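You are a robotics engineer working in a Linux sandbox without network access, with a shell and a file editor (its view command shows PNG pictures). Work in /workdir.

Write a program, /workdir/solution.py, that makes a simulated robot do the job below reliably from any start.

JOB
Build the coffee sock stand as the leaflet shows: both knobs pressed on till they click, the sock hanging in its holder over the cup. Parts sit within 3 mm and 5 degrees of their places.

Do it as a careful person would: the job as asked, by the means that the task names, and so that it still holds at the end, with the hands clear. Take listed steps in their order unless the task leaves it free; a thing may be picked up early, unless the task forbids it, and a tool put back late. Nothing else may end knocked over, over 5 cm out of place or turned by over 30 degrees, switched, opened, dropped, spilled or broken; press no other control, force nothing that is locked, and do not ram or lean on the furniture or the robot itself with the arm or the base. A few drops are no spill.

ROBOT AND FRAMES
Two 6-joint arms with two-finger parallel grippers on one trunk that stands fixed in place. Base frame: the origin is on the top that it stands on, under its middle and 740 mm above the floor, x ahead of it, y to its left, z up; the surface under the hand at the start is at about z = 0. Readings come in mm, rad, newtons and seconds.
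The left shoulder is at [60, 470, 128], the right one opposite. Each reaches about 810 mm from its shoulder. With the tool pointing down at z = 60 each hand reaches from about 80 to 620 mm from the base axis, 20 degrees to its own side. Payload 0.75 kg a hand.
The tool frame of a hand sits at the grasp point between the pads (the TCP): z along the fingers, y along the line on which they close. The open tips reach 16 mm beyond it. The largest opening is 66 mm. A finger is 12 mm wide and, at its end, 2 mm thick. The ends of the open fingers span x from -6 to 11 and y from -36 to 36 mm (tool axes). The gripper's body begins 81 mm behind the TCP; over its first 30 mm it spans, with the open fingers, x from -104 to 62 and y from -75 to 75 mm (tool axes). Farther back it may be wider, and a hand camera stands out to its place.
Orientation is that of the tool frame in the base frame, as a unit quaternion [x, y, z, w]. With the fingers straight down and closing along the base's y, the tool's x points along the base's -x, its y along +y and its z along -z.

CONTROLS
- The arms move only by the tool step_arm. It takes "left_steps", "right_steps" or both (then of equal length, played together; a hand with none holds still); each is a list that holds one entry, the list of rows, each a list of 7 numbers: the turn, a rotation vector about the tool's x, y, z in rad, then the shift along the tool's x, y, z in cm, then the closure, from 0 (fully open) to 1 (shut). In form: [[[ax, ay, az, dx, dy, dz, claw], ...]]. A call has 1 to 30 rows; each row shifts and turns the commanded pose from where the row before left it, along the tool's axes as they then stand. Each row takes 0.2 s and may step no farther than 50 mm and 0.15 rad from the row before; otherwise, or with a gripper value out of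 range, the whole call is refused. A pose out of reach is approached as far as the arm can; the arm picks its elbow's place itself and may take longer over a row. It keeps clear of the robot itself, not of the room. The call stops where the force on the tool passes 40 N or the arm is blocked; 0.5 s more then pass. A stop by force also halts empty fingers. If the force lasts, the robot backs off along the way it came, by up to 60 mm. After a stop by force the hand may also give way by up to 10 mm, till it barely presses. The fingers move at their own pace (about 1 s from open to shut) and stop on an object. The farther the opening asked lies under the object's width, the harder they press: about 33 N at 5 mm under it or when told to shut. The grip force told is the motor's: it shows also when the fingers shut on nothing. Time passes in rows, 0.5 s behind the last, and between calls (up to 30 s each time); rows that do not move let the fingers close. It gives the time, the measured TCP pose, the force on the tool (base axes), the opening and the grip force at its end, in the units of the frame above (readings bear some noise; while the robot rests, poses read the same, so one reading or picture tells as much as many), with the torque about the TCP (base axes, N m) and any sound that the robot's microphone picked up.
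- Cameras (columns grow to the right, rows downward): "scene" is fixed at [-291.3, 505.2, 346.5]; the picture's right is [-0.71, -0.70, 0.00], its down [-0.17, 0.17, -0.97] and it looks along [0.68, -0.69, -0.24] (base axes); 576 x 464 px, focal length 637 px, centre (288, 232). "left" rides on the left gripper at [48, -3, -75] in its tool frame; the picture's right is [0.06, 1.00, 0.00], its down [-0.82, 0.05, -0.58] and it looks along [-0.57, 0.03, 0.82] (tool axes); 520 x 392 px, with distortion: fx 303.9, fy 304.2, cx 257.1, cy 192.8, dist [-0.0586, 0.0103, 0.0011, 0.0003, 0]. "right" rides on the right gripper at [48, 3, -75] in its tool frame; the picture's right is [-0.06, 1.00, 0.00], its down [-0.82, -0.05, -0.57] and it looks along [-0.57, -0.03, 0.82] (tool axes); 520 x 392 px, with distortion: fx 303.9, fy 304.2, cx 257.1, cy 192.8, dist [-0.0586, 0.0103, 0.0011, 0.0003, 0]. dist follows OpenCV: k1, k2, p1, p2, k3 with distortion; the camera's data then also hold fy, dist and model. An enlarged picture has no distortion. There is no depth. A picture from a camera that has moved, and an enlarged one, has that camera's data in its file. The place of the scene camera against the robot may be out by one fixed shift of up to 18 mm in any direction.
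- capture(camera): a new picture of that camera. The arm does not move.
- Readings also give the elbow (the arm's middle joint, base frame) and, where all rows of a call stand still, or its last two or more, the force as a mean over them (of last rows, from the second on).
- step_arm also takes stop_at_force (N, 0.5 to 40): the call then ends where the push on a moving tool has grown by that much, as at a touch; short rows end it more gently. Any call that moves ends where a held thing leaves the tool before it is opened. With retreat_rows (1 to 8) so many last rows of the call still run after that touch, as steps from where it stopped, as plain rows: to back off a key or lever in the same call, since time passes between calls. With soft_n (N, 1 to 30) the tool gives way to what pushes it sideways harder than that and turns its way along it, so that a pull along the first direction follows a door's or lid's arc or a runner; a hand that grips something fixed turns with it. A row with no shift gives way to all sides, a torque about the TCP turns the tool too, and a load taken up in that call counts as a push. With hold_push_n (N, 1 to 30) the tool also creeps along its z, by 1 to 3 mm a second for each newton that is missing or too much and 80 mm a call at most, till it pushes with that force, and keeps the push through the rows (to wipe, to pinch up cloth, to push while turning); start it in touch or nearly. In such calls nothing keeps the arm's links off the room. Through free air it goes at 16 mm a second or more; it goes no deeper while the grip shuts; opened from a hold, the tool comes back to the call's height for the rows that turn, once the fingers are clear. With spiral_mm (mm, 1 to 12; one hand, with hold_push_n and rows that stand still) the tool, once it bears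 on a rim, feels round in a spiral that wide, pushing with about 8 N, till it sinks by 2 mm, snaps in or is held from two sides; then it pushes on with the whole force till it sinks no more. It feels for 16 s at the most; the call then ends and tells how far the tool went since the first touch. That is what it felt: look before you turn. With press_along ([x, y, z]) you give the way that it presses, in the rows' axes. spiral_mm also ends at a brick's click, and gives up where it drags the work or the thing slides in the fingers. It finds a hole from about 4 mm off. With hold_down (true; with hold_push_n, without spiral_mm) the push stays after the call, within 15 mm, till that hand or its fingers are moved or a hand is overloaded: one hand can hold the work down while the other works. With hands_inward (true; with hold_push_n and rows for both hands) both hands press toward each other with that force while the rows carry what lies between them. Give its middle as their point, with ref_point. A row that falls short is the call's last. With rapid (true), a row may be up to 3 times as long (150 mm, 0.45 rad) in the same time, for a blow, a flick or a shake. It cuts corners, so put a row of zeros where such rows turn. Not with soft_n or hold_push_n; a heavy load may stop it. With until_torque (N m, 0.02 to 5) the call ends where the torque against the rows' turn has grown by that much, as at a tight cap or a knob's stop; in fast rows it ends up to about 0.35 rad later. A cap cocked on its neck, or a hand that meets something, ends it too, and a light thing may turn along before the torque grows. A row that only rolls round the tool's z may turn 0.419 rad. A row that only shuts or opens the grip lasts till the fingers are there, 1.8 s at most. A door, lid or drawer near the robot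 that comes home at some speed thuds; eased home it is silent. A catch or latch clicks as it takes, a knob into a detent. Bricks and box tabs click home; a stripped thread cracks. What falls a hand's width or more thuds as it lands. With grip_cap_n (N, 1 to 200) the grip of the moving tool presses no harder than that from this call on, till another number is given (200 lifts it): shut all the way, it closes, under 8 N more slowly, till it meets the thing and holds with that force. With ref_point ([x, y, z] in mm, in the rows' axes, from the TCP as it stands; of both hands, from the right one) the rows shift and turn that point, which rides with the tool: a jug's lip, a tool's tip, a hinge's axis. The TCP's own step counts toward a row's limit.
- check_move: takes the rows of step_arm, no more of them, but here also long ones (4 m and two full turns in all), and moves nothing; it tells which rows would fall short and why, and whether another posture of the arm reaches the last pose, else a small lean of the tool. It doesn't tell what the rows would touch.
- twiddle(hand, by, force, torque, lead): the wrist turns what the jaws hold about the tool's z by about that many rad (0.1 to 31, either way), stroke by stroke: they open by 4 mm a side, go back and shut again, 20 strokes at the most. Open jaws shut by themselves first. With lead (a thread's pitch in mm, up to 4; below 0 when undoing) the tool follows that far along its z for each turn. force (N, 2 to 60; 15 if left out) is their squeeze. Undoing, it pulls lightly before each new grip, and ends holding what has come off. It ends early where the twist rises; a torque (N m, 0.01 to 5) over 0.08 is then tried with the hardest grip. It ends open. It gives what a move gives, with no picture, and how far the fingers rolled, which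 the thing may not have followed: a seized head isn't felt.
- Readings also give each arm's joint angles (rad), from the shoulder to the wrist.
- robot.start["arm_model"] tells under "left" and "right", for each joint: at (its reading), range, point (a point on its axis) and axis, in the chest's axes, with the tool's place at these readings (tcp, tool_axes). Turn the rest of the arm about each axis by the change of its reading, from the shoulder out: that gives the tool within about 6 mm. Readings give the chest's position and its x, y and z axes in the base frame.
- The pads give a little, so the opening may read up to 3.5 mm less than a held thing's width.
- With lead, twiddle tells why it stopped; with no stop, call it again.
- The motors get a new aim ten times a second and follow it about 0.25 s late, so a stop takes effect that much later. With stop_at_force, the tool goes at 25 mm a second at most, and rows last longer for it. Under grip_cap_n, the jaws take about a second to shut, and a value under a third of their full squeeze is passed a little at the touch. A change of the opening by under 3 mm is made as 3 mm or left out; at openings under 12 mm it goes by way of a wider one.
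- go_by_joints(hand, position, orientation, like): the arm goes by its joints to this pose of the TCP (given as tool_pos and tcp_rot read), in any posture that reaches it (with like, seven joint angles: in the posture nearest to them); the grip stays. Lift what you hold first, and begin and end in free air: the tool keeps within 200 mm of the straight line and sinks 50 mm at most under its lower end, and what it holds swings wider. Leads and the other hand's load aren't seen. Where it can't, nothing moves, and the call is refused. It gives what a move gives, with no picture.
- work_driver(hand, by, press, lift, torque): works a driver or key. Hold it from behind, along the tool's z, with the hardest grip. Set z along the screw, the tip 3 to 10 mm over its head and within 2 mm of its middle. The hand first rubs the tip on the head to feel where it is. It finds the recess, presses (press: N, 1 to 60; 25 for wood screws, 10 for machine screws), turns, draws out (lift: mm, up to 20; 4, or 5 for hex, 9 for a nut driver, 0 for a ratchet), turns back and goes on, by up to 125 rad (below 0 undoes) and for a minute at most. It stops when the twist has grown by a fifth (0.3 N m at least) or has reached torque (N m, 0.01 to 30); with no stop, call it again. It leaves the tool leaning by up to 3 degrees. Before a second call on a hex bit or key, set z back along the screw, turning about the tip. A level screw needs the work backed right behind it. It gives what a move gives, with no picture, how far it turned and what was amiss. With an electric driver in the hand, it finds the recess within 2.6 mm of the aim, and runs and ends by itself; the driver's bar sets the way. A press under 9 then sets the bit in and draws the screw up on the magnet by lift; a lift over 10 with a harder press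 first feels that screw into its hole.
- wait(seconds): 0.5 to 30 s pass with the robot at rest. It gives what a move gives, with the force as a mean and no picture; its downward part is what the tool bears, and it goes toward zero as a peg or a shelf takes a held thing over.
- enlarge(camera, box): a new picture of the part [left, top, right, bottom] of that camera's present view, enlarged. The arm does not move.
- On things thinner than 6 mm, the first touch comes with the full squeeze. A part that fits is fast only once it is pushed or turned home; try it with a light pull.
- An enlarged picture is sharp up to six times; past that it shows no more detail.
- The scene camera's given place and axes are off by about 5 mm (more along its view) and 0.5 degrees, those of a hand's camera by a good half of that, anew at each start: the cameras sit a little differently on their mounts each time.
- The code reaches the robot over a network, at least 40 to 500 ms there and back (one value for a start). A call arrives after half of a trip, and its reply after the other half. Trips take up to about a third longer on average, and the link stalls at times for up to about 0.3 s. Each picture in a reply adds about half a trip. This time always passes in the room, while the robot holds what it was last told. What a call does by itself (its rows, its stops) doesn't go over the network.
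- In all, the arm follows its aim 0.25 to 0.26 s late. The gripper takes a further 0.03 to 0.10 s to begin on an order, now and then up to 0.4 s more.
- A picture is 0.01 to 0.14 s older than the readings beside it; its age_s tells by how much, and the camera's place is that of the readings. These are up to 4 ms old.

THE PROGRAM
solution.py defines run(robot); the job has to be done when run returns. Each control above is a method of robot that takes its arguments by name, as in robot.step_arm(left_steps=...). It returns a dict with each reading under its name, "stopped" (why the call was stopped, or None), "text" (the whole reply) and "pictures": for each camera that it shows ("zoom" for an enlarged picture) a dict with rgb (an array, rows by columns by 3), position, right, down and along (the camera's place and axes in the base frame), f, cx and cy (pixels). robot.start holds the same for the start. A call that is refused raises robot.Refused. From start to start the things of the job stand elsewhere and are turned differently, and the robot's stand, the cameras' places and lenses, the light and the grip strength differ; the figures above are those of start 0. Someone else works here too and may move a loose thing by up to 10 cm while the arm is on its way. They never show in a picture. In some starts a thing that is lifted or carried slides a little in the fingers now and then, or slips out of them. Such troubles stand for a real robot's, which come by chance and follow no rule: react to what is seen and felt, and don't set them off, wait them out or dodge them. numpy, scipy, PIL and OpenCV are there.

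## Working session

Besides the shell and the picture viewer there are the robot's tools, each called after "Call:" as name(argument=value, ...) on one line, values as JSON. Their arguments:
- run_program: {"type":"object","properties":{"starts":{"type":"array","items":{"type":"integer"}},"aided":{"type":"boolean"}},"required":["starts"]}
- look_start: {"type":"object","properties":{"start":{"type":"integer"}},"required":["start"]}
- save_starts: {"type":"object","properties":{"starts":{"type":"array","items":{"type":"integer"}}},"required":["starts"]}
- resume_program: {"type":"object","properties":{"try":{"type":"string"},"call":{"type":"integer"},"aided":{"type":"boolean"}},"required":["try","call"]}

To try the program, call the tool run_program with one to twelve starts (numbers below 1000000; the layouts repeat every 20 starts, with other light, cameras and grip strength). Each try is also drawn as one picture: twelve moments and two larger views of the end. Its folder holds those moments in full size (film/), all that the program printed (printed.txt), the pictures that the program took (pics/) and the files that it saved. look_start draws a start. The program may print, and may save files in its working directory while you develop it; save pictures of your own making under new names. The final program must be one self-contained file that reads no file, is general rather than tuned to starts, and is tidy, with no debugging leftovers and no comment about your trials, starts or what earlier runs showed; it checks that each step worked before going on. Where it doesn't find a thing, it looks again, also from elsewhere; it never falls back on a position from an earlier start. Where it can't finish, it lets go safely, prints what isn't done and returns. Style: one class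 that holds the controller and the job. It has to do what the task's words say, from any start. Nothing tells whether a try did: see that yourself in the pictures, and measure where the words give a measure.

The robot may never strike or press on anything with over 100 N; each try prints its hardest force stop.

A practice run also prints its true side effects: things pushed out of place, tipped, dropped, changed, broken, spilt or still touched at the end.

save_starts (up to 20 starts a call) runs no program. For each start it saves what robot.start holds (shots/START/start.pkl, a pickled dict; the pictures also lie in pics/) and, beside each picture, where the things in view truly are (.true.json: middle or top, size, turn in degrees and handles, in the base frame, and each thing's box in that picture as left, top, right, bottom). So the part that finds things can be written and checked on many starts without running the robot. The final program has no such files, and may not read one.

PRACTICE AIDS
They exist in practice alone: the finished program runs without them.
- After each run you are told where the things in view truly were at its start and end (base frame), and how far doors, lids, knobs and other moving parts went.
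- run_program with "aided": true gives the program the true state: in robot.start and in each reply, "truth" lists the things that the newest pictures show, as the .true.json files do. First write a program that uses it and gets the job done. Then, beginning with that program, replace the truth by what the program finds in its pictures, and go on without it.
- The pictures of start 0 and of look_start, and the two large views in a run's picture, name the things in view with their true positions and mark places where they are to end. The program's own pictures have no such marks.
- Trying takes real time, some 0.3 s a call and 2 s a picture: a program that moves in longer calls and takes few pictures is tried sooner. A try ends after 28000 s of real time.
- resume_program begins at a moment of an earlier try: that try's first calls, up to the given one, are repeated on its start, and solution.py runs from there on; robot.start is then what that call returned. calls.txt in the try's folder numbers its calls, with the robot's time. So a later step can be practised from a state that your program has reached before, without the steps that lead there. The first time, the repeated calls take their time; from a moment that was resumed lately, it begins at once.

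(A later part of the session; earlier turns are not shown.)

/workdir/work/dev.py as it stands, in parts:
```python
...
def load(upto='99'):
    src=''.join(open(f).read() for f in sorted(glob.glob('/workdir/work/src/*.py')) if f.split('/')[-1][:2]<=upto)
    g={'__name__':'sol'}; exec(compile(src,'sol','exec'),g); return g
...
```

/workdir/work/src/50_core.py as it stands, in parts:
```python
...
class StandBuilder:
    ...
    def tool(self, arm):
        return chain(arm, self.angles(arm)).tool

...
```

View /workdir/start0/pics/000_scene.png

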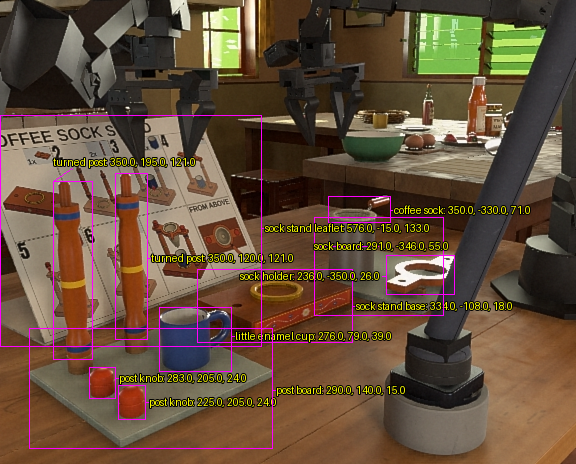

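```bash
cd /workdir; ls runs; ls runs/017_start8 | head -100 | tr '\n' ' '; grep -v '^  #' runs/017_start8/log.txt | cut -c1-220 | tail -70
```

```text
002_start1
003_start10
004_start0
005_start0
006_start10
006_start19
006_start4
006_start8
007_start16
007_start4
007_start7
008_start0
008_start5
009_start0
010_start0
011_start0
011_start8
012_start0
012_start8
013_start8
014_start8
015_start3
016_start1
016_start12
016_start17
016_start5
017_start8
calls.txt film film.png kept.pkl log.txt m000_l_fingers.jpg m000_r_fingers.jpg m006_l_base.jpg m006_l_fingers.jpg m008_l_base.jpg m008_l_fingers.jpg m011_r_base.jpg m011_r_fingers.jpg m013_r_base.jpg m013_r_fingers.jpg m017_r_base.jpg m029_r_base.jpg m031_r_base.jpg m033_r_base.jpg m035_r_base.jpg m040_r_base.jpg m044_l_post.jpg m047_l_post.jpg m049_l_post.jpg m070_l_post.jpg m072_l_post.jpg m074_l_base.jpg m075_r_base.jpg m075_r_post.jpg m082_r_post.jpg m088_r_post.jpg m098_r_post.jpg m102_r_post.jpg m107_r_post.jpg m111_r_post.jpg m115_l_post.jpg m118_l_post.jpg m120_l_post.jpg m145_l_post.jpg m147_l_post.jpg m149_l_base.jpg m150_r_base.jpg m150_r_post.jpg m152_r_post.jpg m156_r_post.jpg m160_r_post.jpg m164_r_post.jpg m168_l_cup.jpg pics printed.txt sent.pkl solution.py state_0.pkl state_1.pkl state_2.pkl     knob (225.0 255.0 10.2) y-90.0 t0.0
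    knob (283.0 255.0 10.2) y-90.0 t0.0
    cup (266.8 150.1 10.0) y105.0 t0.0
    holder (244.0 -289.0 20.0) y-90.0 t0.0
    sock (359.0 -244.5 110.0) y-90.0 t0.0
#17 R base ok s0.93 n231 sl9 su3 [-0.1 -0.5  0.1] [-0.5  2.  -1.3] -> (278.5 -45.5 -0.0) y57.5 t0.0 T(278 -46 18 58 0)
#29 R base ok s0.83 n184 sl8 su1 [-0.2 -0.5  0.1] [-0.5  0.7 -0.4] -> (277.9 -44.8 -0.3) y57.6 t0.2 T(278 -46 18 58 0)
#31 R base ok s0.83 n183 sl21 su0 [0.2 0.8 0.2] [-0.5  0.2 -0.7] -> (278.3 -45.3 -0.5) y57.5 t0.6 T(278 -46 18 58 0)
#33 R base ok s0.87 n192 sl21 su1 [-1.2  0.3 -6.5] [-0.1 -5.6 -0.1] -> (239.3 -48.5 -0.7) y49.6 t0.7 T(240 -50 18 50 0)
#35 R base ok s0.87 n194 sl18 su12 [6.5 1.4 3.8] [-0.5  4.5 -4.1] -> (225.7 -41.0 6.6) y16.9 t6.7 T(227 -44 24 17 7)
#40 R base ok s0.89 n227 sl19 su1 [-0.  -0.4 -0.6] [ 0.7 -2.5 -0.6] -> (225.4 -39.9 -0.1) y16.0 t0.1 T(226 -41 18 16 0)
=== SAVED 0 call 42
#44 L post ok s0.79 n238 sl15 su3 [-0.3 -0.7  0. ] [-2.1  1.8  1.1] -> (347.9 171.1 30.0) y-90.0 t0.2 T(350 170 121 -90 0)
PLAN post left cost 0.3 az -0 dip 55 [-1.1 -1.4  1.6  0.6  1.1 -1.3] az -59 dip 55 [-1.1 -1.1  1.3  0.1  0.8 -0.2] 0.1s
#47 L post ok s0.93 n178 sl11 su2 [ 0.4 -0.5  0.1] [1.1 1.1 2.2] -> (347.6 171.1 30.2) y-90.3 t0.2 T(350 170 121 -90 0)
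#49 L post ok s0.92 n160 sl6 su1 [ 0.2 -0.2  0. ] [ 1.7  0.4 -0.3] -> (347.9 171.0 30.1) y-90.6 t0.2 T(350 170 121 -90 0)
#70 L post ok s0.86 n117 sl20 su3 [0.1 0.7 0. ] [ 0.8  0.4 -2.3] -> (348.5 171.8 71.5) y-90.3 t0.4 T(351 170 164 -89 0)
#72 L post ok s0.68 n93 sl8 su1 [0.1 0.  0. ] [ 0.4 -0.4 -0.6] -> (301.1 -18.8 79.7) y-149.0 t0.7 T(299 -21 171 -148 1)
#74 L base FAIL s0.00 n0 sl13 su-1 [0. 0. 0.] [0. 0. 0.] -> (225.9 -40.3 -0.1) y16.0 t0.1 T(226 -41 18 16 0)
#74 L base FAIL s0.00 n0 sl23 su-1 [0. 0. 0.] [0. 0. 0.] -> (225.9 -40.3 -0.1) y16.0 t0.1 T(226 -41 18 16 0)
#75 R base ok s0.88 n353 sl8 su1 [-0.1 -0.3 -0.4] [1.1 0.3 0.7] -> (225.9 -40.4 -0.0) y15.7 t0.1 T(226 -41 18 16 0)
#75 R post ok s1.00 n138 sl11 su0 [-0.1 -0.1 -0. ] [-1.4 -1.3 -0.3] -> (300.4 -20.1 79.4) y-149.0 t0.8 T(299 -21 171 -148 1)
#82 R post ok s0.86 n227 sl7 su6 [ 1.  -0.4  0.1] [-1.8 -3.4  0.8] -> (298.4 -22.0 56.8) y-150.0 t0.3 T(298 -22 149 -149 1)
#88 R post ok s0.84 n222 sl6 su2 [ 0.6 -0.2 -0.1] [-2.  -2.9  1.7] -> (298.3 -20.9 55.5) y-148.7 t0.6 T(300 -21 148 -148 1)
#98 R post ok s0.85 n224 sl6 su2 [ 0.5 -0.3 -0.1] [-1.6 -2.9  2.3] -> (298.4 -20.1 54.8) y-148.3 t0.8 T(300 -20 147 -147 1)
MISFIT post {'beside': 0.9, 'over': 24.8, 'lean': 0.8, 'spin': 0.0} [ 0.1 -0.9 24.8]
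#102 R post ok s0.94 n235 sl6 su1 [-0.2  0.2  0.1] [-1.5 -2.   1.3] -> (297.7 -20.0 40.6) y-148.2 t1.8 T(301 -21 132 -147 2)
MISFIT post {'beside': 1.0, 'over': 10.6, 'lean': 1.8, 'spin': 0.0} [-0.9 -0.6 10.6]
MISFIT post {'beside': 1.5, 'over': 0.1, 'lean': 0.4, 'spin': 0.0} [-0.2 -1.4  0.1]
#107 R post ok s0.90 n234 sl6 su7 [-0.3  1.1 -0. ] [-2.3  0.3  0.6] -> (297.2 -21.1 30.1) y-150.1 t0.2 T(299 -21 121 -149 1)
#111 R post ok s0.90 n232 sl9 su2 [-1.1  0.8  0. ] [-1.2 -2.  -0. ] -> (297.9 -19.8 29.9) y-149.3 t0.4 T(299 -20 121 -149 0)
=== SAVED 1 call 113
#115 L post ok s0.79 n245 sl14 su3 [-0.5 -0.6  0. ] [-2.   0.3  1.2] -> (348.0 245.8 30.0) y-89.9 t0.2 T(350 245 121 -90 0)
PLAN post left cost 0.0 az -45 dip 55 [-0.6 -1.7  1.9 -0.1  0.7  0.2] az -89 dip 55 [-1.4 -1.1  1.3 -0.2  0.8  0.3] 0.1s
#118 L post ok s0.93 n182 sl9 su2 [-0.5 -0.9  0. ] [ 2.7 -1.2  1.3] -> (347.9 245.9 30.1) y-89.8 t0.3 T(350 245 121 -90 0)
#120 L post ok s0.94 n165 sl6 su2 [-0.4 -0.6  0. ] [ 2.9 -1.6 -0.5] -> (348.3 245.7 30.0) y-89.8 t0.4 T(350 245 121 -90 0)
#145 L post ok s0.84 n120 sl20 su1 [-1.  -0.3  0. ] [ 1.9 -4.2 -0. ] -> (347.7 245.3 68.1) y-89.9 t0.7 T(349 246 159 -90 1)
#147 L post ok s0.83 n118 sl8 su2 [0.6 0.1 0.1] [-0.1  0.5 -0.9] -> (156.8 -56.6 74.9) y-133.6 t1.0 T(156 -59 166 -134 1)
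#149 L base FAIL s0.00 n0 sl11 su-1 [0. 0. 0.] [0. 0. 0.] -> (226.6 -38.9 -0.0) y15.8 t0.1 T(226 -41 18 16 0)
#149 L base FAIL s0.00 n0 sl22 su-1 [0. 0. 0.] [0. 0. 0.] -> (226.6 -38.9 -0.0) y15.8 t0.1 T(226 -41 18 16 0)
#150 R base ok s0.87 n355 sl8 su1 [-0.1  0.1  0.4] [ 0.5 -0.4 -1.5] -> (226.9 -39.0 -0.1) y16.0 t0.1 T(226 -41 18 16 0)
#150 R post ok s0.94 n165 sl9 su4 [ 1.4 -0.9  0.1] [ 0.4 -3.5  1.9] -> (158.1 -56.7 75.3) y-133.8 t1.3 T(156 -59 166 -134 1)
#152 R post ok s0.88 n216 sl6 su6 [ 1.4 -0.4  0.1] [-0.7 -2.5  1.9] -> (155.4 -61.1 59.9) y-134.3 t0.4 T(155 -62 151 -135 0)
MISFIT post {'beside': 1.9, 'over': 30.2, 'lean': 0.4, 'spin': 0.0} [ 0.6 -1.9 30.2]
#156 R post ok s0.90 n227 sl6 su2 [0.2 0.1 0. ] [-1.  -3.4  2.4] -> (155.3 -59.6 39.1) y-134.0 t1.8 T(155 -63 130 -134 1)
MISFIT post {'beside': 0.6, 'over': 9.4, 'lean': 1.8, 'spin': 0.0} [ 0.1 -0.   9.5]
MISFIT post {'beside': 0.8, 'over': 1.5, 'lean': 0.3, 'spin': 0.0} [ 0.1 -0.7  1.5]
#160 R post ok s0.83 n210 sl6 su2 [0.2 0.1 0. ] [-0.1 -0.5  1.6] -> (154.9 -61.1 31.2) y-134.3 t0.1 T(155 -61 121 -135 0)
#164 R post ok s0.83 n212 sl7 su1 [ 0.3 -0.   0. ] [-0.3 -2.4  1.9] -> (155.2 -59.5 30.0) y-134.1 t0.0 T(155 -62 121 -135 0)
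=== SAVED 2 call 166
#168 L cup ok s0.91 n318 sl12 su1 [ 0.3 -0.1  0.2] [ 0.2  0.4 -1.5] -> (266.9 150.0 9.7) y105.2 t0.1 T(262 168 39 105 0)
PLAN cup none 0.3s
Traceback (most recent call last):
  File "solution.py", line 1346, in run
    s.save(i); s.install(t,seat)
               ~~~~~~~~~^^^^^^^^
  File "solution.py", line 1214, in install
    raise RuntimeError(f"no way to take the {thing.name} to its place")
RuntimeError: no way to take the cup to its place

left offset [ 0.7 -0.1  0.2 -2.1  0.5 -0.6] wob [-0.  -0.  -0.  -0.1 -0.1 -0. ] sh [ 61.8 471.1 129.2] mount [ 46.2  -4.2 -78.2]
right offset [-1.1  0.  -0.5  3.3  0.7 -2.3] wob [ 0.  0. -0.  0. -0.  0.] sh [  60.  -470.5  126.7] mount [ 48.2   5.  -73. ]
    base (227.2 -38.4 -0.5) y15.9 t0.2
    post (298.2 -19.9 29.8) y-149.3 t0.4
    post (155.2 -59.4 30.1) y-134.1 t0.0
    knob (225.0 255.0 10.2) y-90.0 t0.0
    knob (283.0 255.0 10.2) y-90.0 t0.0
    cup (266.9 150.0 9.7) y105.2 t0.1
    holder (244.0 -289.0 20.0) y-90.0 t0.0
    sock (359.0 -244.5 110.0) y-90.0 t0.0
```

View /workdir/runs/017_start8/film.png

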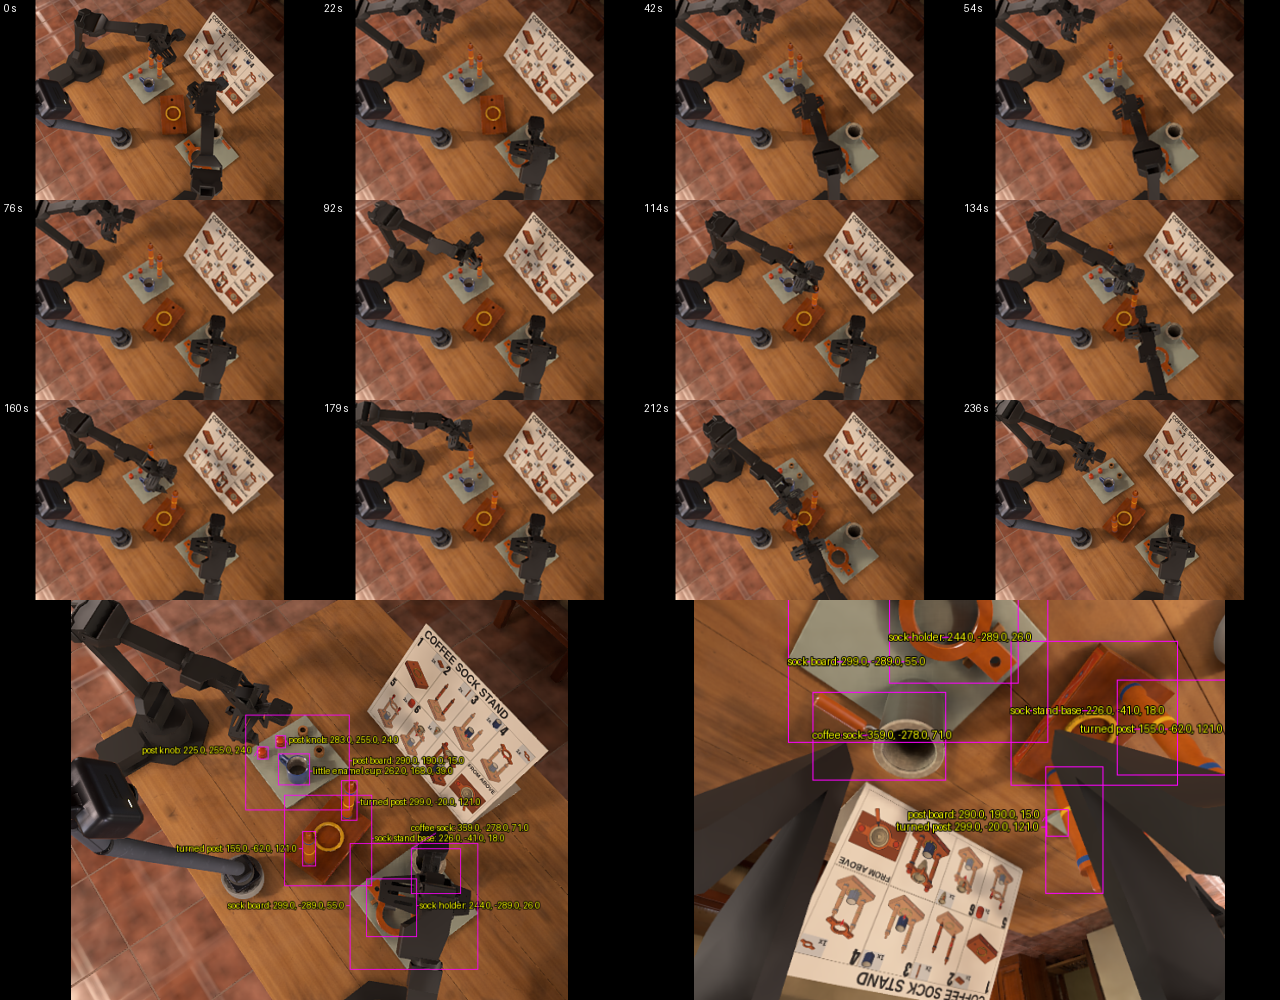

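```bash
cd /workdir/work; ls -la rect*.png; python - <<'E'
import json,glob
for s in range(20):
    th={}
    for f in sorted(glob.glob(f'/workdir/shots/{s}/pics/*.true.json')):
        d=json.load(open(f))
        d=d if isinstance(d,list) else d.get('things',d)
        for t in d:
            th[(t['name'],tuple(t.get('centre',t.get('top',[0]))))]=t
    if s==0:
        for k,t in th.items(): print({a:b for a,b in t.items() if a!='box'})
    print(s,[(t['name'].split()[-1],[int(v) for v in t['centre'][:2]],int(t['yaw'])) for t in th.values() if t['name'].split()[-1] in('cup','base','holder','sock')])
E
```

```text
-rw-r--r-- 1 agent agent 519014 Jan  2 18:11 rect0.png
-rw-r--r-- 1 agent agent 150777 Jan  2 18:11 rect1.png
-rw-r--r-- 1 agent agent 412336 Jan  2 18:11 rect2.png
-rw-r--r-- 1 agent agent 855877 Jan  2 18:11 rect3.png
{'name': 'sock stand base', 'centre': [334.0, -108.0, 18.0], 'size': [200.0, 120.0, 36.0], 'yaw': -91.0, 'tilt': 0, 'foot_top_z': [0.0, 36.0]}
{'name': 'turned post', 'centre': [350.0, 195.0, 121.0], 'size': [27.0, 27.0, 218.0], 'yaw': -90.0, 'tilt': 0, 'foot_top_z': [12.0, 230.0]}
{'name': 'turned post', 'centre': [350.0, 120.0, 121.0], 'size': [27.0, 27.0, 218.0], 'yaw': -90.0, 'tilt': 0, 'foot_top_z': [12.0, 230.0]}
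{'name': 'sock holder', 'centre': [236.0, -350.0, 26.0], 'size': [188.0, 96.0, 12.0], 'yaw': -86.0, 'tilt': 0, 'foot_top_z': [20.0, 32.0]}
{'name': 'coffee sock', 'centre': [350.0, -330.0, 71.0], 'size': [143.0, 76.0, 116.0], 'yaw': -86.0, 'tilt': 0, 'foot_top_z': [13.0, 129.0]}
{'name': 'little enamel cup', 'centre': [276.0, 79.0, 39.0], 'size': [95.0, 58.0, 58.0], 'yaw': -95.0, 'tilt': 0, 'foot_top_z': [10.0, 68.0], 'handles': [[272.0, 39.0, 43.0]]}
{'name': 'post knob', 'centre': [225.0, 205.0, 24.0], 'size': [26.0, 26.0, 27.0], 'yaw': -90.0, 'tilt': 0, 'foot_top_z': [10.0, 37.0]}
{'name': 'post knob', 'centre': [283.0, 205.0, 24.0], 'size': [26.0, 26.0, 27.0], 'yaw': -90.0, 'tilt': 0, 'foot_top_z': [10.0, 37.0]}
{'name': 'post board', 'centre': [290.0, 140.0, 15.0], 'size': [200.0, 200.0, 30.0], 'yaw': -90.0, 'tilt': 0, 'foot_top_z': [0.0, 30.0]}
{'name': 'sock board', 'centre': [291.0, -346.0, 55.0], 'size': [220.0, 220.0, 110.0], 'yaw': -86.0, 'tilt': 0, 'foot_top_z': [0.0, 110.0]}
{'name': 'sock stand leaflet', 'centre': [576.0, -15.0, 133.0], 'size': [420.0, 193.0, 265.0], 'yaw': -85.0, 'tilt': 0, 'foot_top_z': [0.0, 265.0]}
0 [('base', [334, -108], -91), ('holder', [236, -350], -86), ('sock', [350, -330], -86), ('cup', [276, 79], -95)]
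1 [('base', [222, -8], -174), ('holder', [199, -292], -79), ('sock', [310, -260], -79), ('cup', [193, 141], -90)]
2 [('base', [320, -5], -10), ('holder', [304, -242], -85), ('sock', [417, -221], -85), ('cup', [315, 222], 103)]
3 [('base', [370, -61], 157), ('holder', [295, -300], -90), ('sock', [410, -289], -90), ('cup', [278, 119], -124)]
4 [('base', [270, -47], -89), ('holder', [242, -306], -85), ('sock', [355, -285], -85), ('cup', [273, 126], -54)]
5 [('base', [339, -23], -171), ('holder', [297, -302], -89), ('sock', [412, -289], -89), ('cup', [295, 146], -90)]
6 [('base', [277, -52], -38), ('holder', [255, -304], -87), ('sock', [370, -286], -87), ('cup', [253, 139], -90)]
7 [('base', [351, -73], 21), ('holder', [295, -300], -90), ('sock', [410, -289], -90), ('cup', [272, 138], -108)]
8 [('base', [278, -46], 58), ('holder', [244, -289], -90), ('sock', [359, -278], -90), ('cup', [262, 168], 105)]
9 [('base', [315, -45], 137), ('holder', [306, -313], -80), ('sock', [417, -281], -80), ('cup', [295, 146], -90)]
10 [('base', [273, -11], -29), ('holder', [221, -289], -87), ('sock', [351, -297], 78), ('cup', [245, 196], -90)]
11 [('base', [269, -121], 12), ('holder', [230, -351], -90), ('sock', [345, -341], -90), ('cup', [277, 63], -88)]
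12 [('base', [310, -87], -180), ('holder', [314, -322], -77), ('sock', [423, -285], -77), ('cup', [295, 146], -90)]
13 [('base', [290, 69], 162), ('holder', [184, -218], -80), ('sock', [295, -186], -80), ('cup', [186, 235], -91)]
14 [('base', [337, -99], 142), ('holder', [252, -343], -91), ('sock', [368, -334], -91), ('cup', [274, 113], -125)]
15 [('base', [312, 39], 173), ('holder', [320, -279], -70), ('sock', [424, -228], -70), ('cup', [291, 223], -74)]
16 [('base', [290, -53], 51), ('holder', [295, -300], -90), ('sock', [410, -288], -90), ('cup', [295, 146], -90)]
17 [('base', [355, -28], -167), ('holder', [286, -290], -95), ('sock', [402, -289], -95), ('cup', [300, 143], 76)]
18 [('base', [219, 1], -99), ('holder', [201, -262], -83), ('sock', [314, -236], -83), ('cup', [195, 196], -90)]
19 [('base', [308, -14], 4), ('holder', [246, -282], -69), ('sock', [349, -230], -69), ('cup', [286, 182], -109)]
```

View /workdir/work/rect3.png

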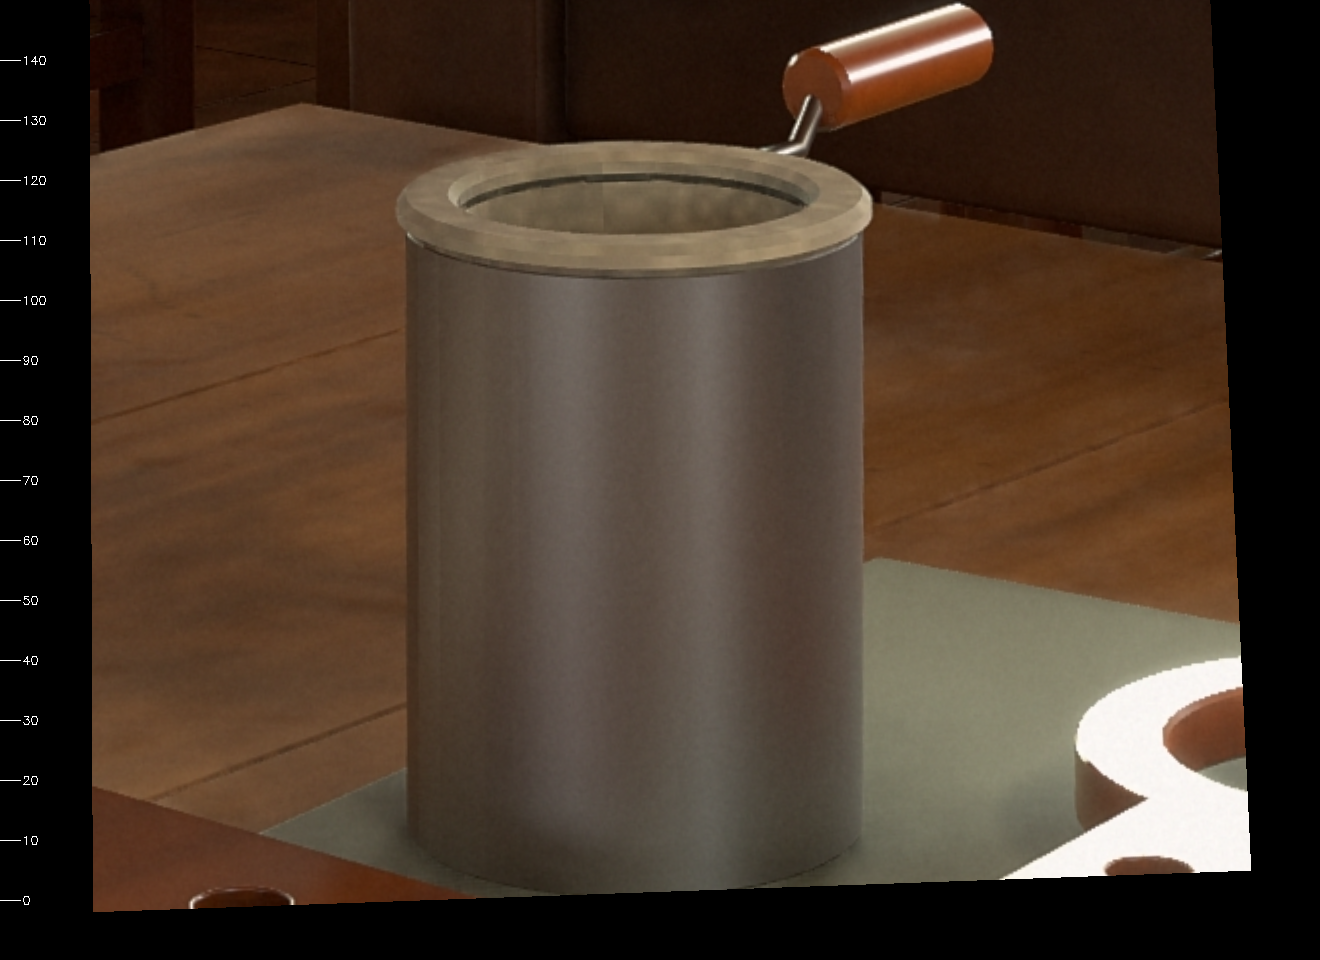

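```bash
cd /workdir; ls; ls runs/002_start1 runs/002_start1/pics runs/003_start10/pics runs/004_start0/pics | head -80 | tr '\n' ' '; ls *.png work/*.png 2>/dev/null
```

```text
__pycache__
pics
runs
shots
solution.py
start0
work
runs/002_start1: pics  runs/002_start1/pics: 000_left.json 000_left.png 000_right.json 000_right.png 000_scene.json 000_scene.png  runs/003_start10/pics: 000_left.json 000_left.png 000_right.json 000_right.png 000_scene.json 000_scene.png 001_zoom.json 001_zoom.png 002_zoom.json 002_zoom.png 003_zoom.json 003_zoom.png 004_zoom.json 004_zoom.png 005_zoom.json 005_zoom.png 006_zoom.json 006_zoom.png 007_zoom.json 007_zoom.png 008_zoom.json 008_zoom.png  runs/004_start0/pics: 000_left.json 000_left.png 000_right.json 000_right.png 000_scene.json 000_scene.png 001_zoom.json 001_zoom.png 002_zoom.json 002_zoom.png 003_zoom.json 003_zoom.png 004_zoom.json 004_zoom.png 005_zoom.json 005_zoom.png 006_zoom.json 006_zoom.png 007_zoom.json 007_zoom.png 008_zoom.json 008_zoom.png work/g.png
work/g2.png
work/m_left0.png
work/m_left1.png
work/m_right0.png
work/m_right1.png
work/m_scene0.png
work/m_scene1.png
work/rect0.png
work/rect1.png
work/rect2.png
work/rect3.png
```

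```bash
cd /workdir/work; cat grid.py; python grid.py g.png 3 ../runs/004_start0/pics/00[1-6]_zoom.png
```

```text
import sys, cv2, numpy as np
out=sys.argv[1]; cols=int(sys.argv[2]); fs=sys.argv[3:]
ims=[cv2.imread(f) for f in fs]
h=max(i.shape[0] for i in ims); w=max(i.shape[1] for i in ims)
o=[]
for f,i in zip(fs,ims):
    c=np.zeros((h,w,3),np.uint8); c[:i.shape[0],:i.shape[1]]=i
    cv2.putText(c,f.split('/')[-1][:-4],(4,16),0,0.5,(0,255,255),1); o.append(c)
while len(o)%cols: o.append(np.zeros((h,w,3),np.uint8))
cv2.imwrite(out,np.vstack([np.hstack(o[i:i+cols]) for i in range(0,len(o),cols)]))
```

View /workdir/work/g.png

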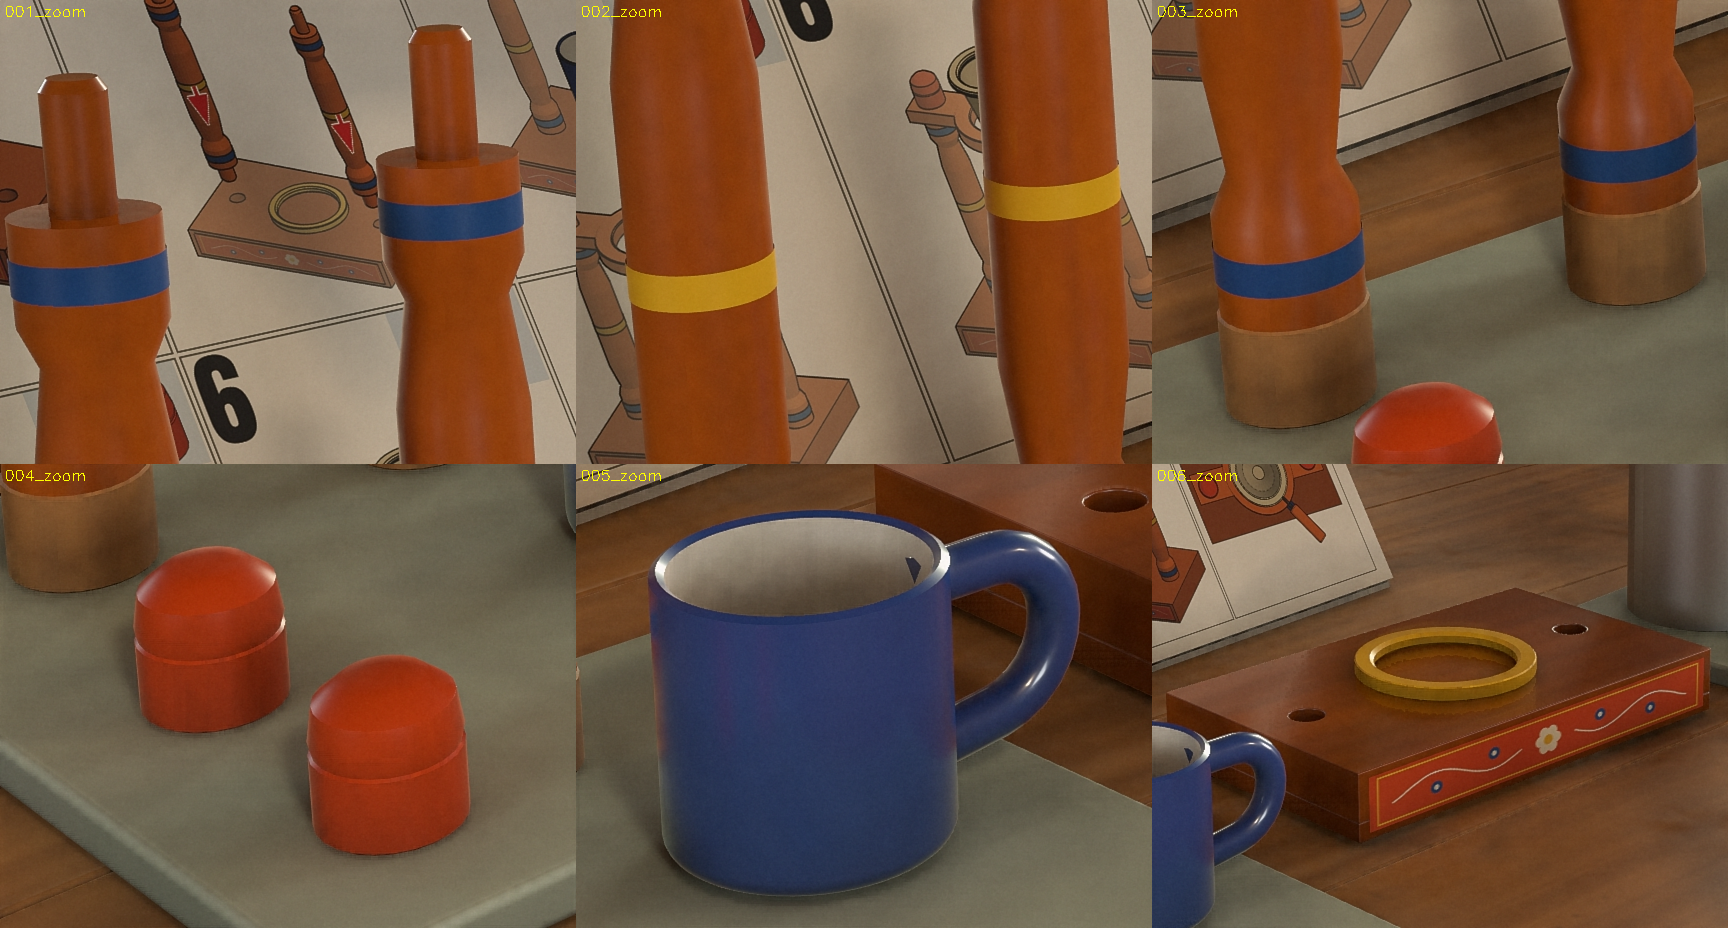

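```bash
cd /workdir/work; python grid.py g.png 3 ../runs/003_start10/pics/00[1-6]_zoom.png
```

```text
(no output)
```

View /workdir/work/g.png

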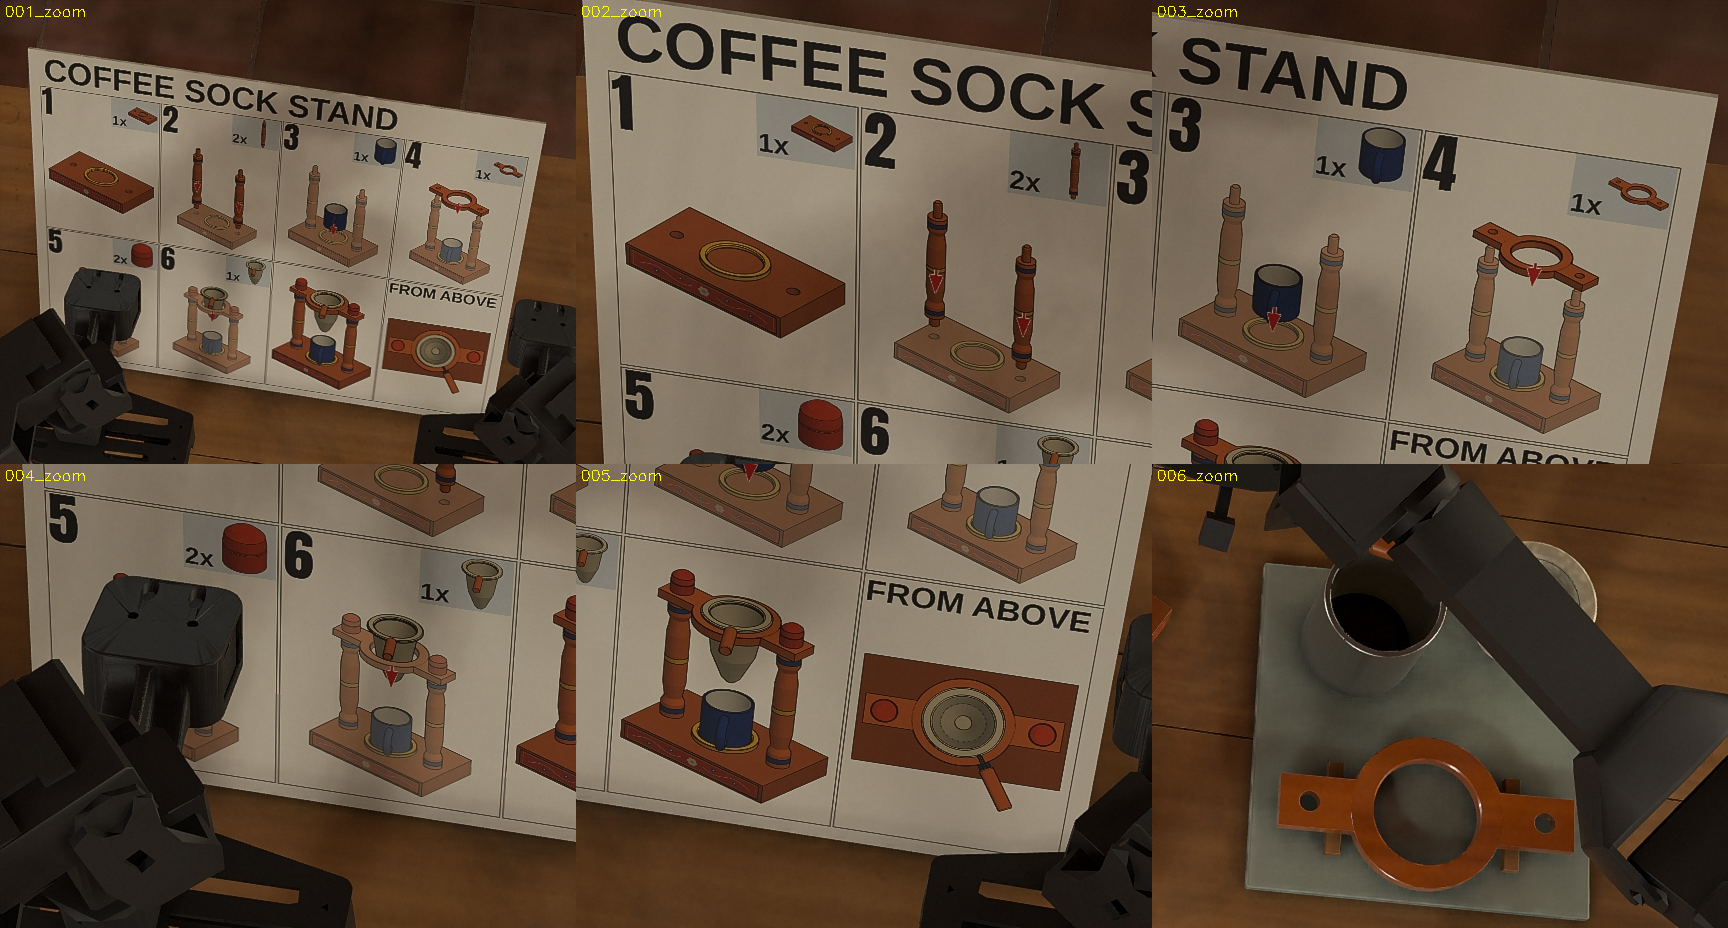

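```bash
cd /workdir/work; python - <<'E'
import cv2,json,numpy as np
o=[]
for s in (8,16,19,3,5,12):
    im=cv2.imread(f'/workdir/shots/{s}/pics/000_scene.png')
    d=json.load(open(f'/workdir/shots/{s}/pics/000_scene.true.json'))
    d=d if isinstance(d,list) else d['things']
    t=[t for t in d if t['name']=='sock stand base'][0]
    b=t['box']; cx,cy=int(b[0]+b[2])//2,int(b[1]+b[3])//2
    c=cv2.resize(cv2.getRectSubPix(im,(200,110),(cx,cy)),None,fx=2.5,fy=2.5,interpolation=cv2.INTER_CUBIC)
    cv2.putText(c,f"{s} yaw {t['yaw']}",(4,16),0,0.6,(0,255,255),1); o.append(c)
cv2.imwrite('g.png',np.vstack([np.hstack(o[:3]),np.hstack(o[3:])]))
E
```

```text
(no output)
```

View /workdir/work/g.png

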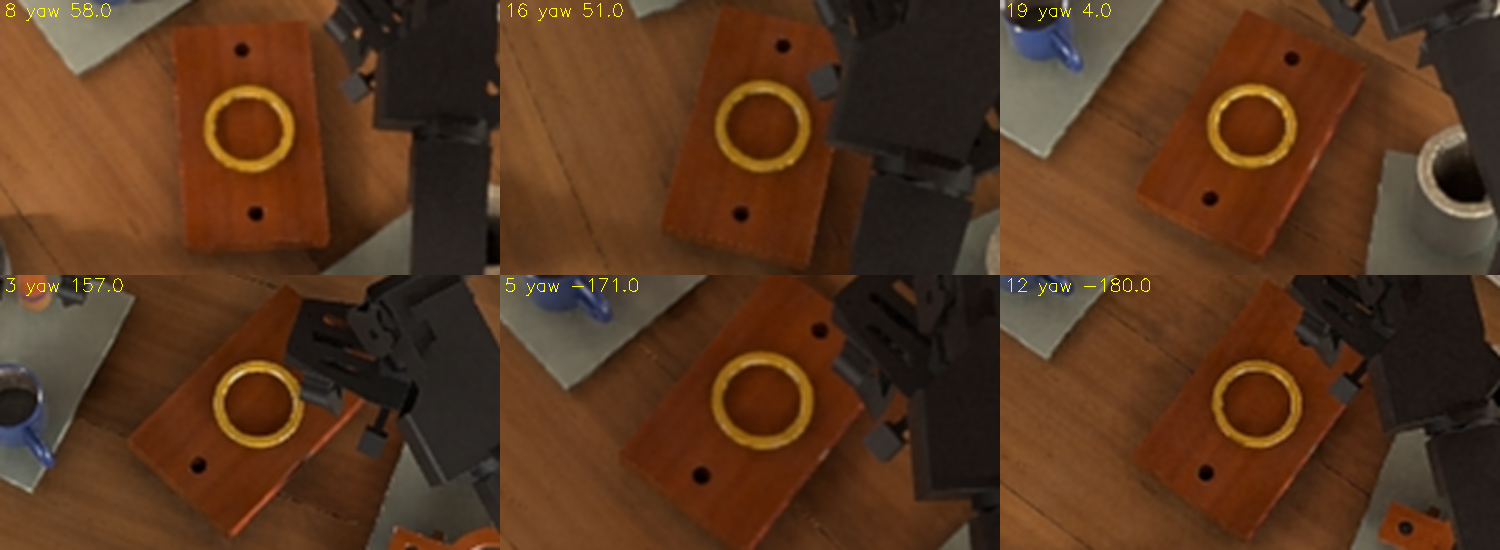

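```bash
cd /workdir/work; cat dev.py | head -20; cat > t12.py <<'E'
import pickle,glob,numpy as np
np.set_printoptions(precision=2,suppress=True,linewidth=200)
for f in ['../runs/017_start8/sent.pkl']+sorted(glob.glob('../runs/01[56]*/sent.pkl')):
    S=pickle.load(open(f,'rb'))
    for hand in ('left','right'):
        L=[];T=[]
        for name,aim,read,F,tq,j in S:
            if name!=hand: continue
            p=j.tool[:3,3]
            tau=np.cross(j.axes,(p-j.points)/1000)@F+j.axes@np.array(tq)
            L.append(aim-read);T.append(tau)
        L=np.array(L);T=np.array(T)
        if len(L)<12: continue
        out=[]
        for k in range(6):
            A=np.column_stack([L[:,k],np.ones(len(L))]); c,res,_,_=np.linalg.lstsq(A,T[:,k],rcond=None)
            out.append('%7.1f %5.2f (%.2f)'%(c[0],c[1],np.std(T[:,k]-A@c)))
        print(f[8:19],hand[0],len(L),' | '.join(out))
E
python t12.py; grep -n '' ../runs/017_start8/log.txt | sed -n '88,150p' | cut -c1-150
```

```text
import glob, pickle, json, sys, time
import numpy as np, cv2
np.set_printoptions(precision=2,suppress=True,linewidth=200)
def load(upto='99'):
    src=''.join(open(f).read() for f in sorted(glob.glob('/workdir/work/src/*.py')) if f.split('/')[-1][:2]<=upto)
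    g={'__name__':'sol'}; exec(compile(src,'sol','exec'),g); return g
G=load(); globals().update({k:v for k,v in G.items() if not k.startswith('__')})
def overlay(view,fits,scale=1,text=None):
    im=np.ascontiguousarray(view.rgb[:,:,::-1].clip(0,255).astype('uint8'))
    if scale!=1: im=cv2.resize(im,None,fx=scale,fy=scale)
    for f in fits:
        if not hasattr(f,'found'): continue
        i=0
        for e in f.found:
            n=len(e.seen)
            if e.view is view:
                for p,g in zip(e.pixels,f.good[i:i+n]):
                    cv2.circle(im,tuple((((p+.5)*scale-.5)*16).astype(int)),12,(0,255,0) if g else (255,0,255),-1,cv2.LINE_AA,4)
            i+=n
    if text: cv2.putText(im,text,(4,16),0,0.5,(0,255,255),1)
017_start8/ l 102   -10.6 -0.07 (0.33) |   -22.9 -0.33 (1.07) |  -215.1 -0.59 (1.11) |     1.3  0.03 (0.18) |   -44.4 -0.10 (0.86) |    -0.5 -0.01 (0.04)
017_start8/ r 31   -23.0  0.03 (0.38) |   -28.9  0.08 (1.04) |  -234.2 -0.37 (1.12) |   -11.9  0.07 (0.16) |    24.5 -0.04 (1.16) |    -3.2 -0.01 (0.05)
88:#70 L post ok s0.86 n117 sl20 su3 [0.1 0.7 0. ] [ 0.8  0.4 -2.3] -> (348.5 171.8 71.5) y-90.3 t0.4 T(351 170 164 -89 0)
89:  #71 t114 l 15 travel [296.7 -14.7 253. ] lag [ -2   9  -5 -11 -11   4] F [-4  8 -4] w 25.6   
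90:#72 L post ok s0.68 n93 sl8 su1 [0.1 0.  0. ] [ 0.4 -0.4 -0.6] -> (301.1 -18.8 79.7) y-149.0 t0.7 T(299 -21 171 -148 1)
91:  #73 t118 r 13 travel [ 234.1 -142.4  135.8] lag [ -4  19   7  14  -8 -12] F [0 1 4] w 66.0   
92:#74 L base FAIL s0.00 n0 sl13 su-1 [0. 0. 0.] [0. 0. 0.] -> (225.9 -40.3 -0.1) y16.0 t0.1 T(226 -41 18 16 0)
93:#74 L base FAIL s0.00 n0 sl23 su-1 [0. 0. 0.] [0. 0. 0.] -> (225.9 -40.3 -0.1) y16.0 t0.1 T(226 -41 18 16 0)
94:#75 R base ok s0.88 n353 sl8 su1 [-0.1 -0.3 -0.4] [1.1 0.3 0.7] -> (225.9 -40.4 -0.0) y15.7 t0.1 T(226 -41 18 16 0)
95:#75 R post ok s1.00 n138 sl11 su0 [-0.1 -0.1 -0. ] [-1.4 -1.3 -0.3] -> (300.4 -20.1 79.4) y-149.0 t0.8 T(299 -21 171 -148 1)
96:  #76 t120 l 6 glide [295.1 -16.4 233.3] lag [ 3 14  5 -8 -7  5] F [ 1 -1  4] w 25.6   
97:  #77 t121 l 2 settle [295.5 -17.3 232.2] lag [ 3 12  3 -8 -3  9] F [ 1 -2  4] w 25.6   
98:  #78 t122 l 2 settle [295.8 -16.8 232. ] lag [ 1 12  3 -4 -5 -1] F [-2  4 -1] w 25.6   
99:  #79 t123 l 2 settle [295.8 -16.8 232. ] lag [ 1 12  3 -4 -5  1] F [0 1 1] w 25.6   
100:  #80 t124 l 2 settle [295.8 -16.8 231.1] lag [ 1 12  0 -4 -2  3] F [ 1 -2  2] w 25.6   
101:  #81 t125 l 2 settle [295.8 -16.8 231.1] lag [ 1 12  0 -4 -2 -6] F [-1  3 -1] w 25.6   
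102:#82 R post ok s0.86 n227 sl7 su6 [ 1.  -0.4  0.1] [-1.8 -3.4  0.8] -> (298.4 -22.0 56.8) y-150.0 t0.3 T(298 -22 149 -149 1)
103:  #83 t126 l 2 settle [295.  -16.6 228.3] lag [ 5 10  0 -4  0 -2] F [-2  2 -1] w 25.6   
104:  #84 t128 l 2 settle [296.2 -16.  228.3] lag [  7  10   0  -6 -11   2] F [-3  4 -2] w 25.6   
105:  #85 t129 l 2 settle [298.7 -16.6 229.5] lag [ 2 10  0 -2 -6  2] F [-1  1  2] w 25.6   
106:  #86 t130 l 2 settle [298.6 -16.6 229.5] lag [ 2 10  0 -8  5  2] F [ 1 -1  2] w 25.6   
107:  #87 t131 l 2 settle [298.3 -15.9 229. ] lag [ 2 10  0 -8  5 -6] F [ 1 -2  2] w 25.6   
108:#88 R post ok s0.84 n222 sl6 su2 [ 0.6 -0.2 -0.1] [-2.  -2.9  1.7] -> (298.3 -20.9 55.5) y-148.7 t0.6 T(300 -21 148 -148 1)
109:  #89 t132 l 2 settle [297.7 -16.  228.7] lag [ 2 10  0 -8  3  9] F [0 0 1] w 25.6   
110:  #90 t133 l 2 settle [297.2 -15.6 228.4] lag [ 2 10  0 -6  0  3] F [-2  2 -1] w 25.6   
111:  #91 t134 l 2 settle [297.2 -15.6 228.4] lag [  2  10   0  -6 -11   3] F [-2  2 -1] w 25.6   
112:  #92 t135 l 2 settle [298.2 -16.6 229.4] lag [ 2 10  0 -9 -8  3] F [0 0 4] w 25.6   
113:  #93 t136 l 2 settle [298.2 -16.6 229.4] lag [ 2 10  0 -9  2  0] F [0 0 1] w 25.6   
114:  #94 t137 l 2 settle [298.4 -16.2 229.3] lag [ 0 10  0 -4  4  1] F [ 0 -1  1] w 25.6   
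115:  #95 t138 l 2 settle [298.4 -16.2 229.3] lag [ 0 10  0 -4  6  1] F [ 0 -1  2] w 25.6   
116:  #96 t139 l 2 settle [298.4 -15.2 228.6] lag [ 0 10  0 -6  2  1] F [0 3 0] w 25.6   
117:  #97 t140 l 2 settle [298.9 -15.5 227.8] lag [ 0  8  0 -8 -6  0] F [0 1 1] w 25.6   
118:#98 R post ok s0.85 n224 sl6 su2 [ 0.5 -0.3 -0.1] [-1.6 -2.9  2.3] -> (298.4 -20.1 54.8) y-148.3 t0.8 T(300 -20 147 -147 1)
119:MISFIT post {'beside': 0.9, 'over': 24.8, 'lean': 0.8, 'spin': 0.0} [ 0.1 -0.9 24.8]
120:  #99 t142 l 4 sink [298.9 -17.2 224.4] lag [ 0 11  0 -6 -2  0] F [-1  4 -1] w 25.6   
121:  #100 t143 l 4 sink [299.7 -17.9 219.7] lag [ 0 14  0 -9 -1  1] F [-1 -1  2] w 25.6   
122:  #101 t145 l 4 sink [300.2 -18.8 213.7] lag [ 0 11  0 -9 -1  1] F [-2  2  0] w 25.6   
123:#102 R post ok s0.94 n235 sl6 su1 [-0.2  0.2  0.1] [-1.5 -2.   1.3] -> (297.7 -20.0 40.6) y-148.2 t1.8 T(301 -21 132 -147 2)
124:MISFIT post {'beside': 1.0, 'over': 10.6, 'lean': 1.8, 'spin': 0.0} [-0.9 -0.6 10.6]
125:  #103 t146 l 4 glide [295.1 -17.9 203.5] lag [  0 -17  13  -7  -9   8] F [ 3 -9  5] w 25.6   
126:MISFIT post {'beside': 1.5, 'over': 0.1, 'lean': 0.4, 'spin': 0.0} [-0.2 -1.4  0.1]
127:  #104 t148 l 4 sink [294.9 -18.5 203.1] lag [  2   7   6 -12   3  12] F [1 0 3] w 25.6   
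128:  #105 t149 l 4 sink [294.9 -18.4 203.1] lag [  2  10   6 -12   3  12] F [ 2 -1  3] w 25.6   
129:  #106 t151 l 4 sink [295.2 -18.2 203. ] lag [ 0 13  6 -7  3  1] F [ 1 -3 10] w 25.6   
130:#107 R post ok s0.90 n234 sl6 su7 [-0.3  1.1 -0. ] [-2.3  0.3  0.6] -> (297.2 -21.1 30.1) y-150.1 t0.2 T(299 -21 121 -149 1)
131:  #108 t152 l 3 relax [294.7 -17.7 203.2] lag [ 0  9  5 -3  3  1] F [ 2 -6 10] w 25.6   
132:  #109 t154 l 7 set_width [294.7 -17.1 202. ] lag [ 0  9  2 -5  3  1] F [ 1 -1  2] w 49.6   
133:  #110 t156 l 7 glide [278.6  11.9 245. ] lag [ -1 -22   5 -11   3   4] F [ 4 -8  1] w 49.6   
134:#111 R post ok s0.90 n232 sl9 su2 [-1.1  0.8  0. ] [-1.2 -2.  -0. ] -> (297.9 -19.8 29.9) y-149.3 t0.4 T(299 -20 121 -149 0)
135:  #112 t160 r 13 travel [ 222.5 -307.2  326.4] lag [ 0 -3 -6 -4  0  4] F [ 0  1 -5] w 66.0   
136:  #113 t163 l 14 travel [220.4 310.5 332.2] lag [-12  -1   3   5   4 -10] F [ 3 -5  5] w 49.6   
137:=== SAVED 1 call 113
138:  #114 t165 l 6 travel [286.2 301.3 231.8] lag [-12  17   5   8  -2 -17] F [-1 -1  4] w 49.6   
139:#115 L post ok s0.79 n245 sl14 su3 [-0.5 -0.6  0. ] [-2.   0.3  1.2] -> (348.0 245.8 30.0) y-89.9 t0.2 T(350 245 121 -90 0)
140:PLAN post left cost 0.0 az -45 dip 55 [-0.6 -1.7  1.9 -0.1  0.7  0.2] az -89 dip 55 [-1.4 -1.1  1.3 -0.2  0.8  0.3] 0.1s
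141:  #116 t168 l 7 set_width [286.8 301.3 231.7] lag [-12  17   5   8  -2 -17] F [-1  0  4] w 49.6   
142:  #117 t170 l 7 travel [319.7 269.2 249.2] lag [ -9  -7   4  15  -5 -15] F [ 6 -4  4] w 49.6   
143:#118 L post ok s0.93 n182 sl9 su2 [-0.5 -0.9  0. ] [ 2.7 -1.2  1.3] -> (347.9 245.9 30.1) y-89.8 t0.3 T(350 245 121 -90 0)
144:  #119 t171 l 4 glide [338.2 257.4 223.1] lag [-17  13   8  20  -6 -24] F [1 0 4] w 49.6   
145:#120 L post ok s0.94 n165 sl6 su2 [-0.4 -0.6  0. ] [ 2.9 -1.6 -0.5] -> (348.3 245.7 30.0) y-89.8 t0.4 T(350 245 121 -90 0)
146:  #121 t173 l 3 settle [336.6 254.4 214.2] lag [-10  13   1  15  -2 -16] F [2 0 4] w 49.6   
147:  #122 t174 l 2 settle [337.5 255.8 214. ] lag [-10  13 -16  15  -2 -18] F [-3  3 -3] w 49.6   
148:  #123 t175 l 2 settle [339.  254.7 218. ] lag [-10  13 -12  15  -4 -20] F [-3  2 -3] w 49.6   
149:  #124 t176 l 2 settle [338.6 254.8 218.7] lag [-10  13  -8  15   0 -23] F [-4  4 -4] w 49.6   
150:  #125 t177 l 2 settle [338.7 254.7 218. ] lag [-10  16  -8  15   3 -20] F [-3  3 -2] w 49.6   
```

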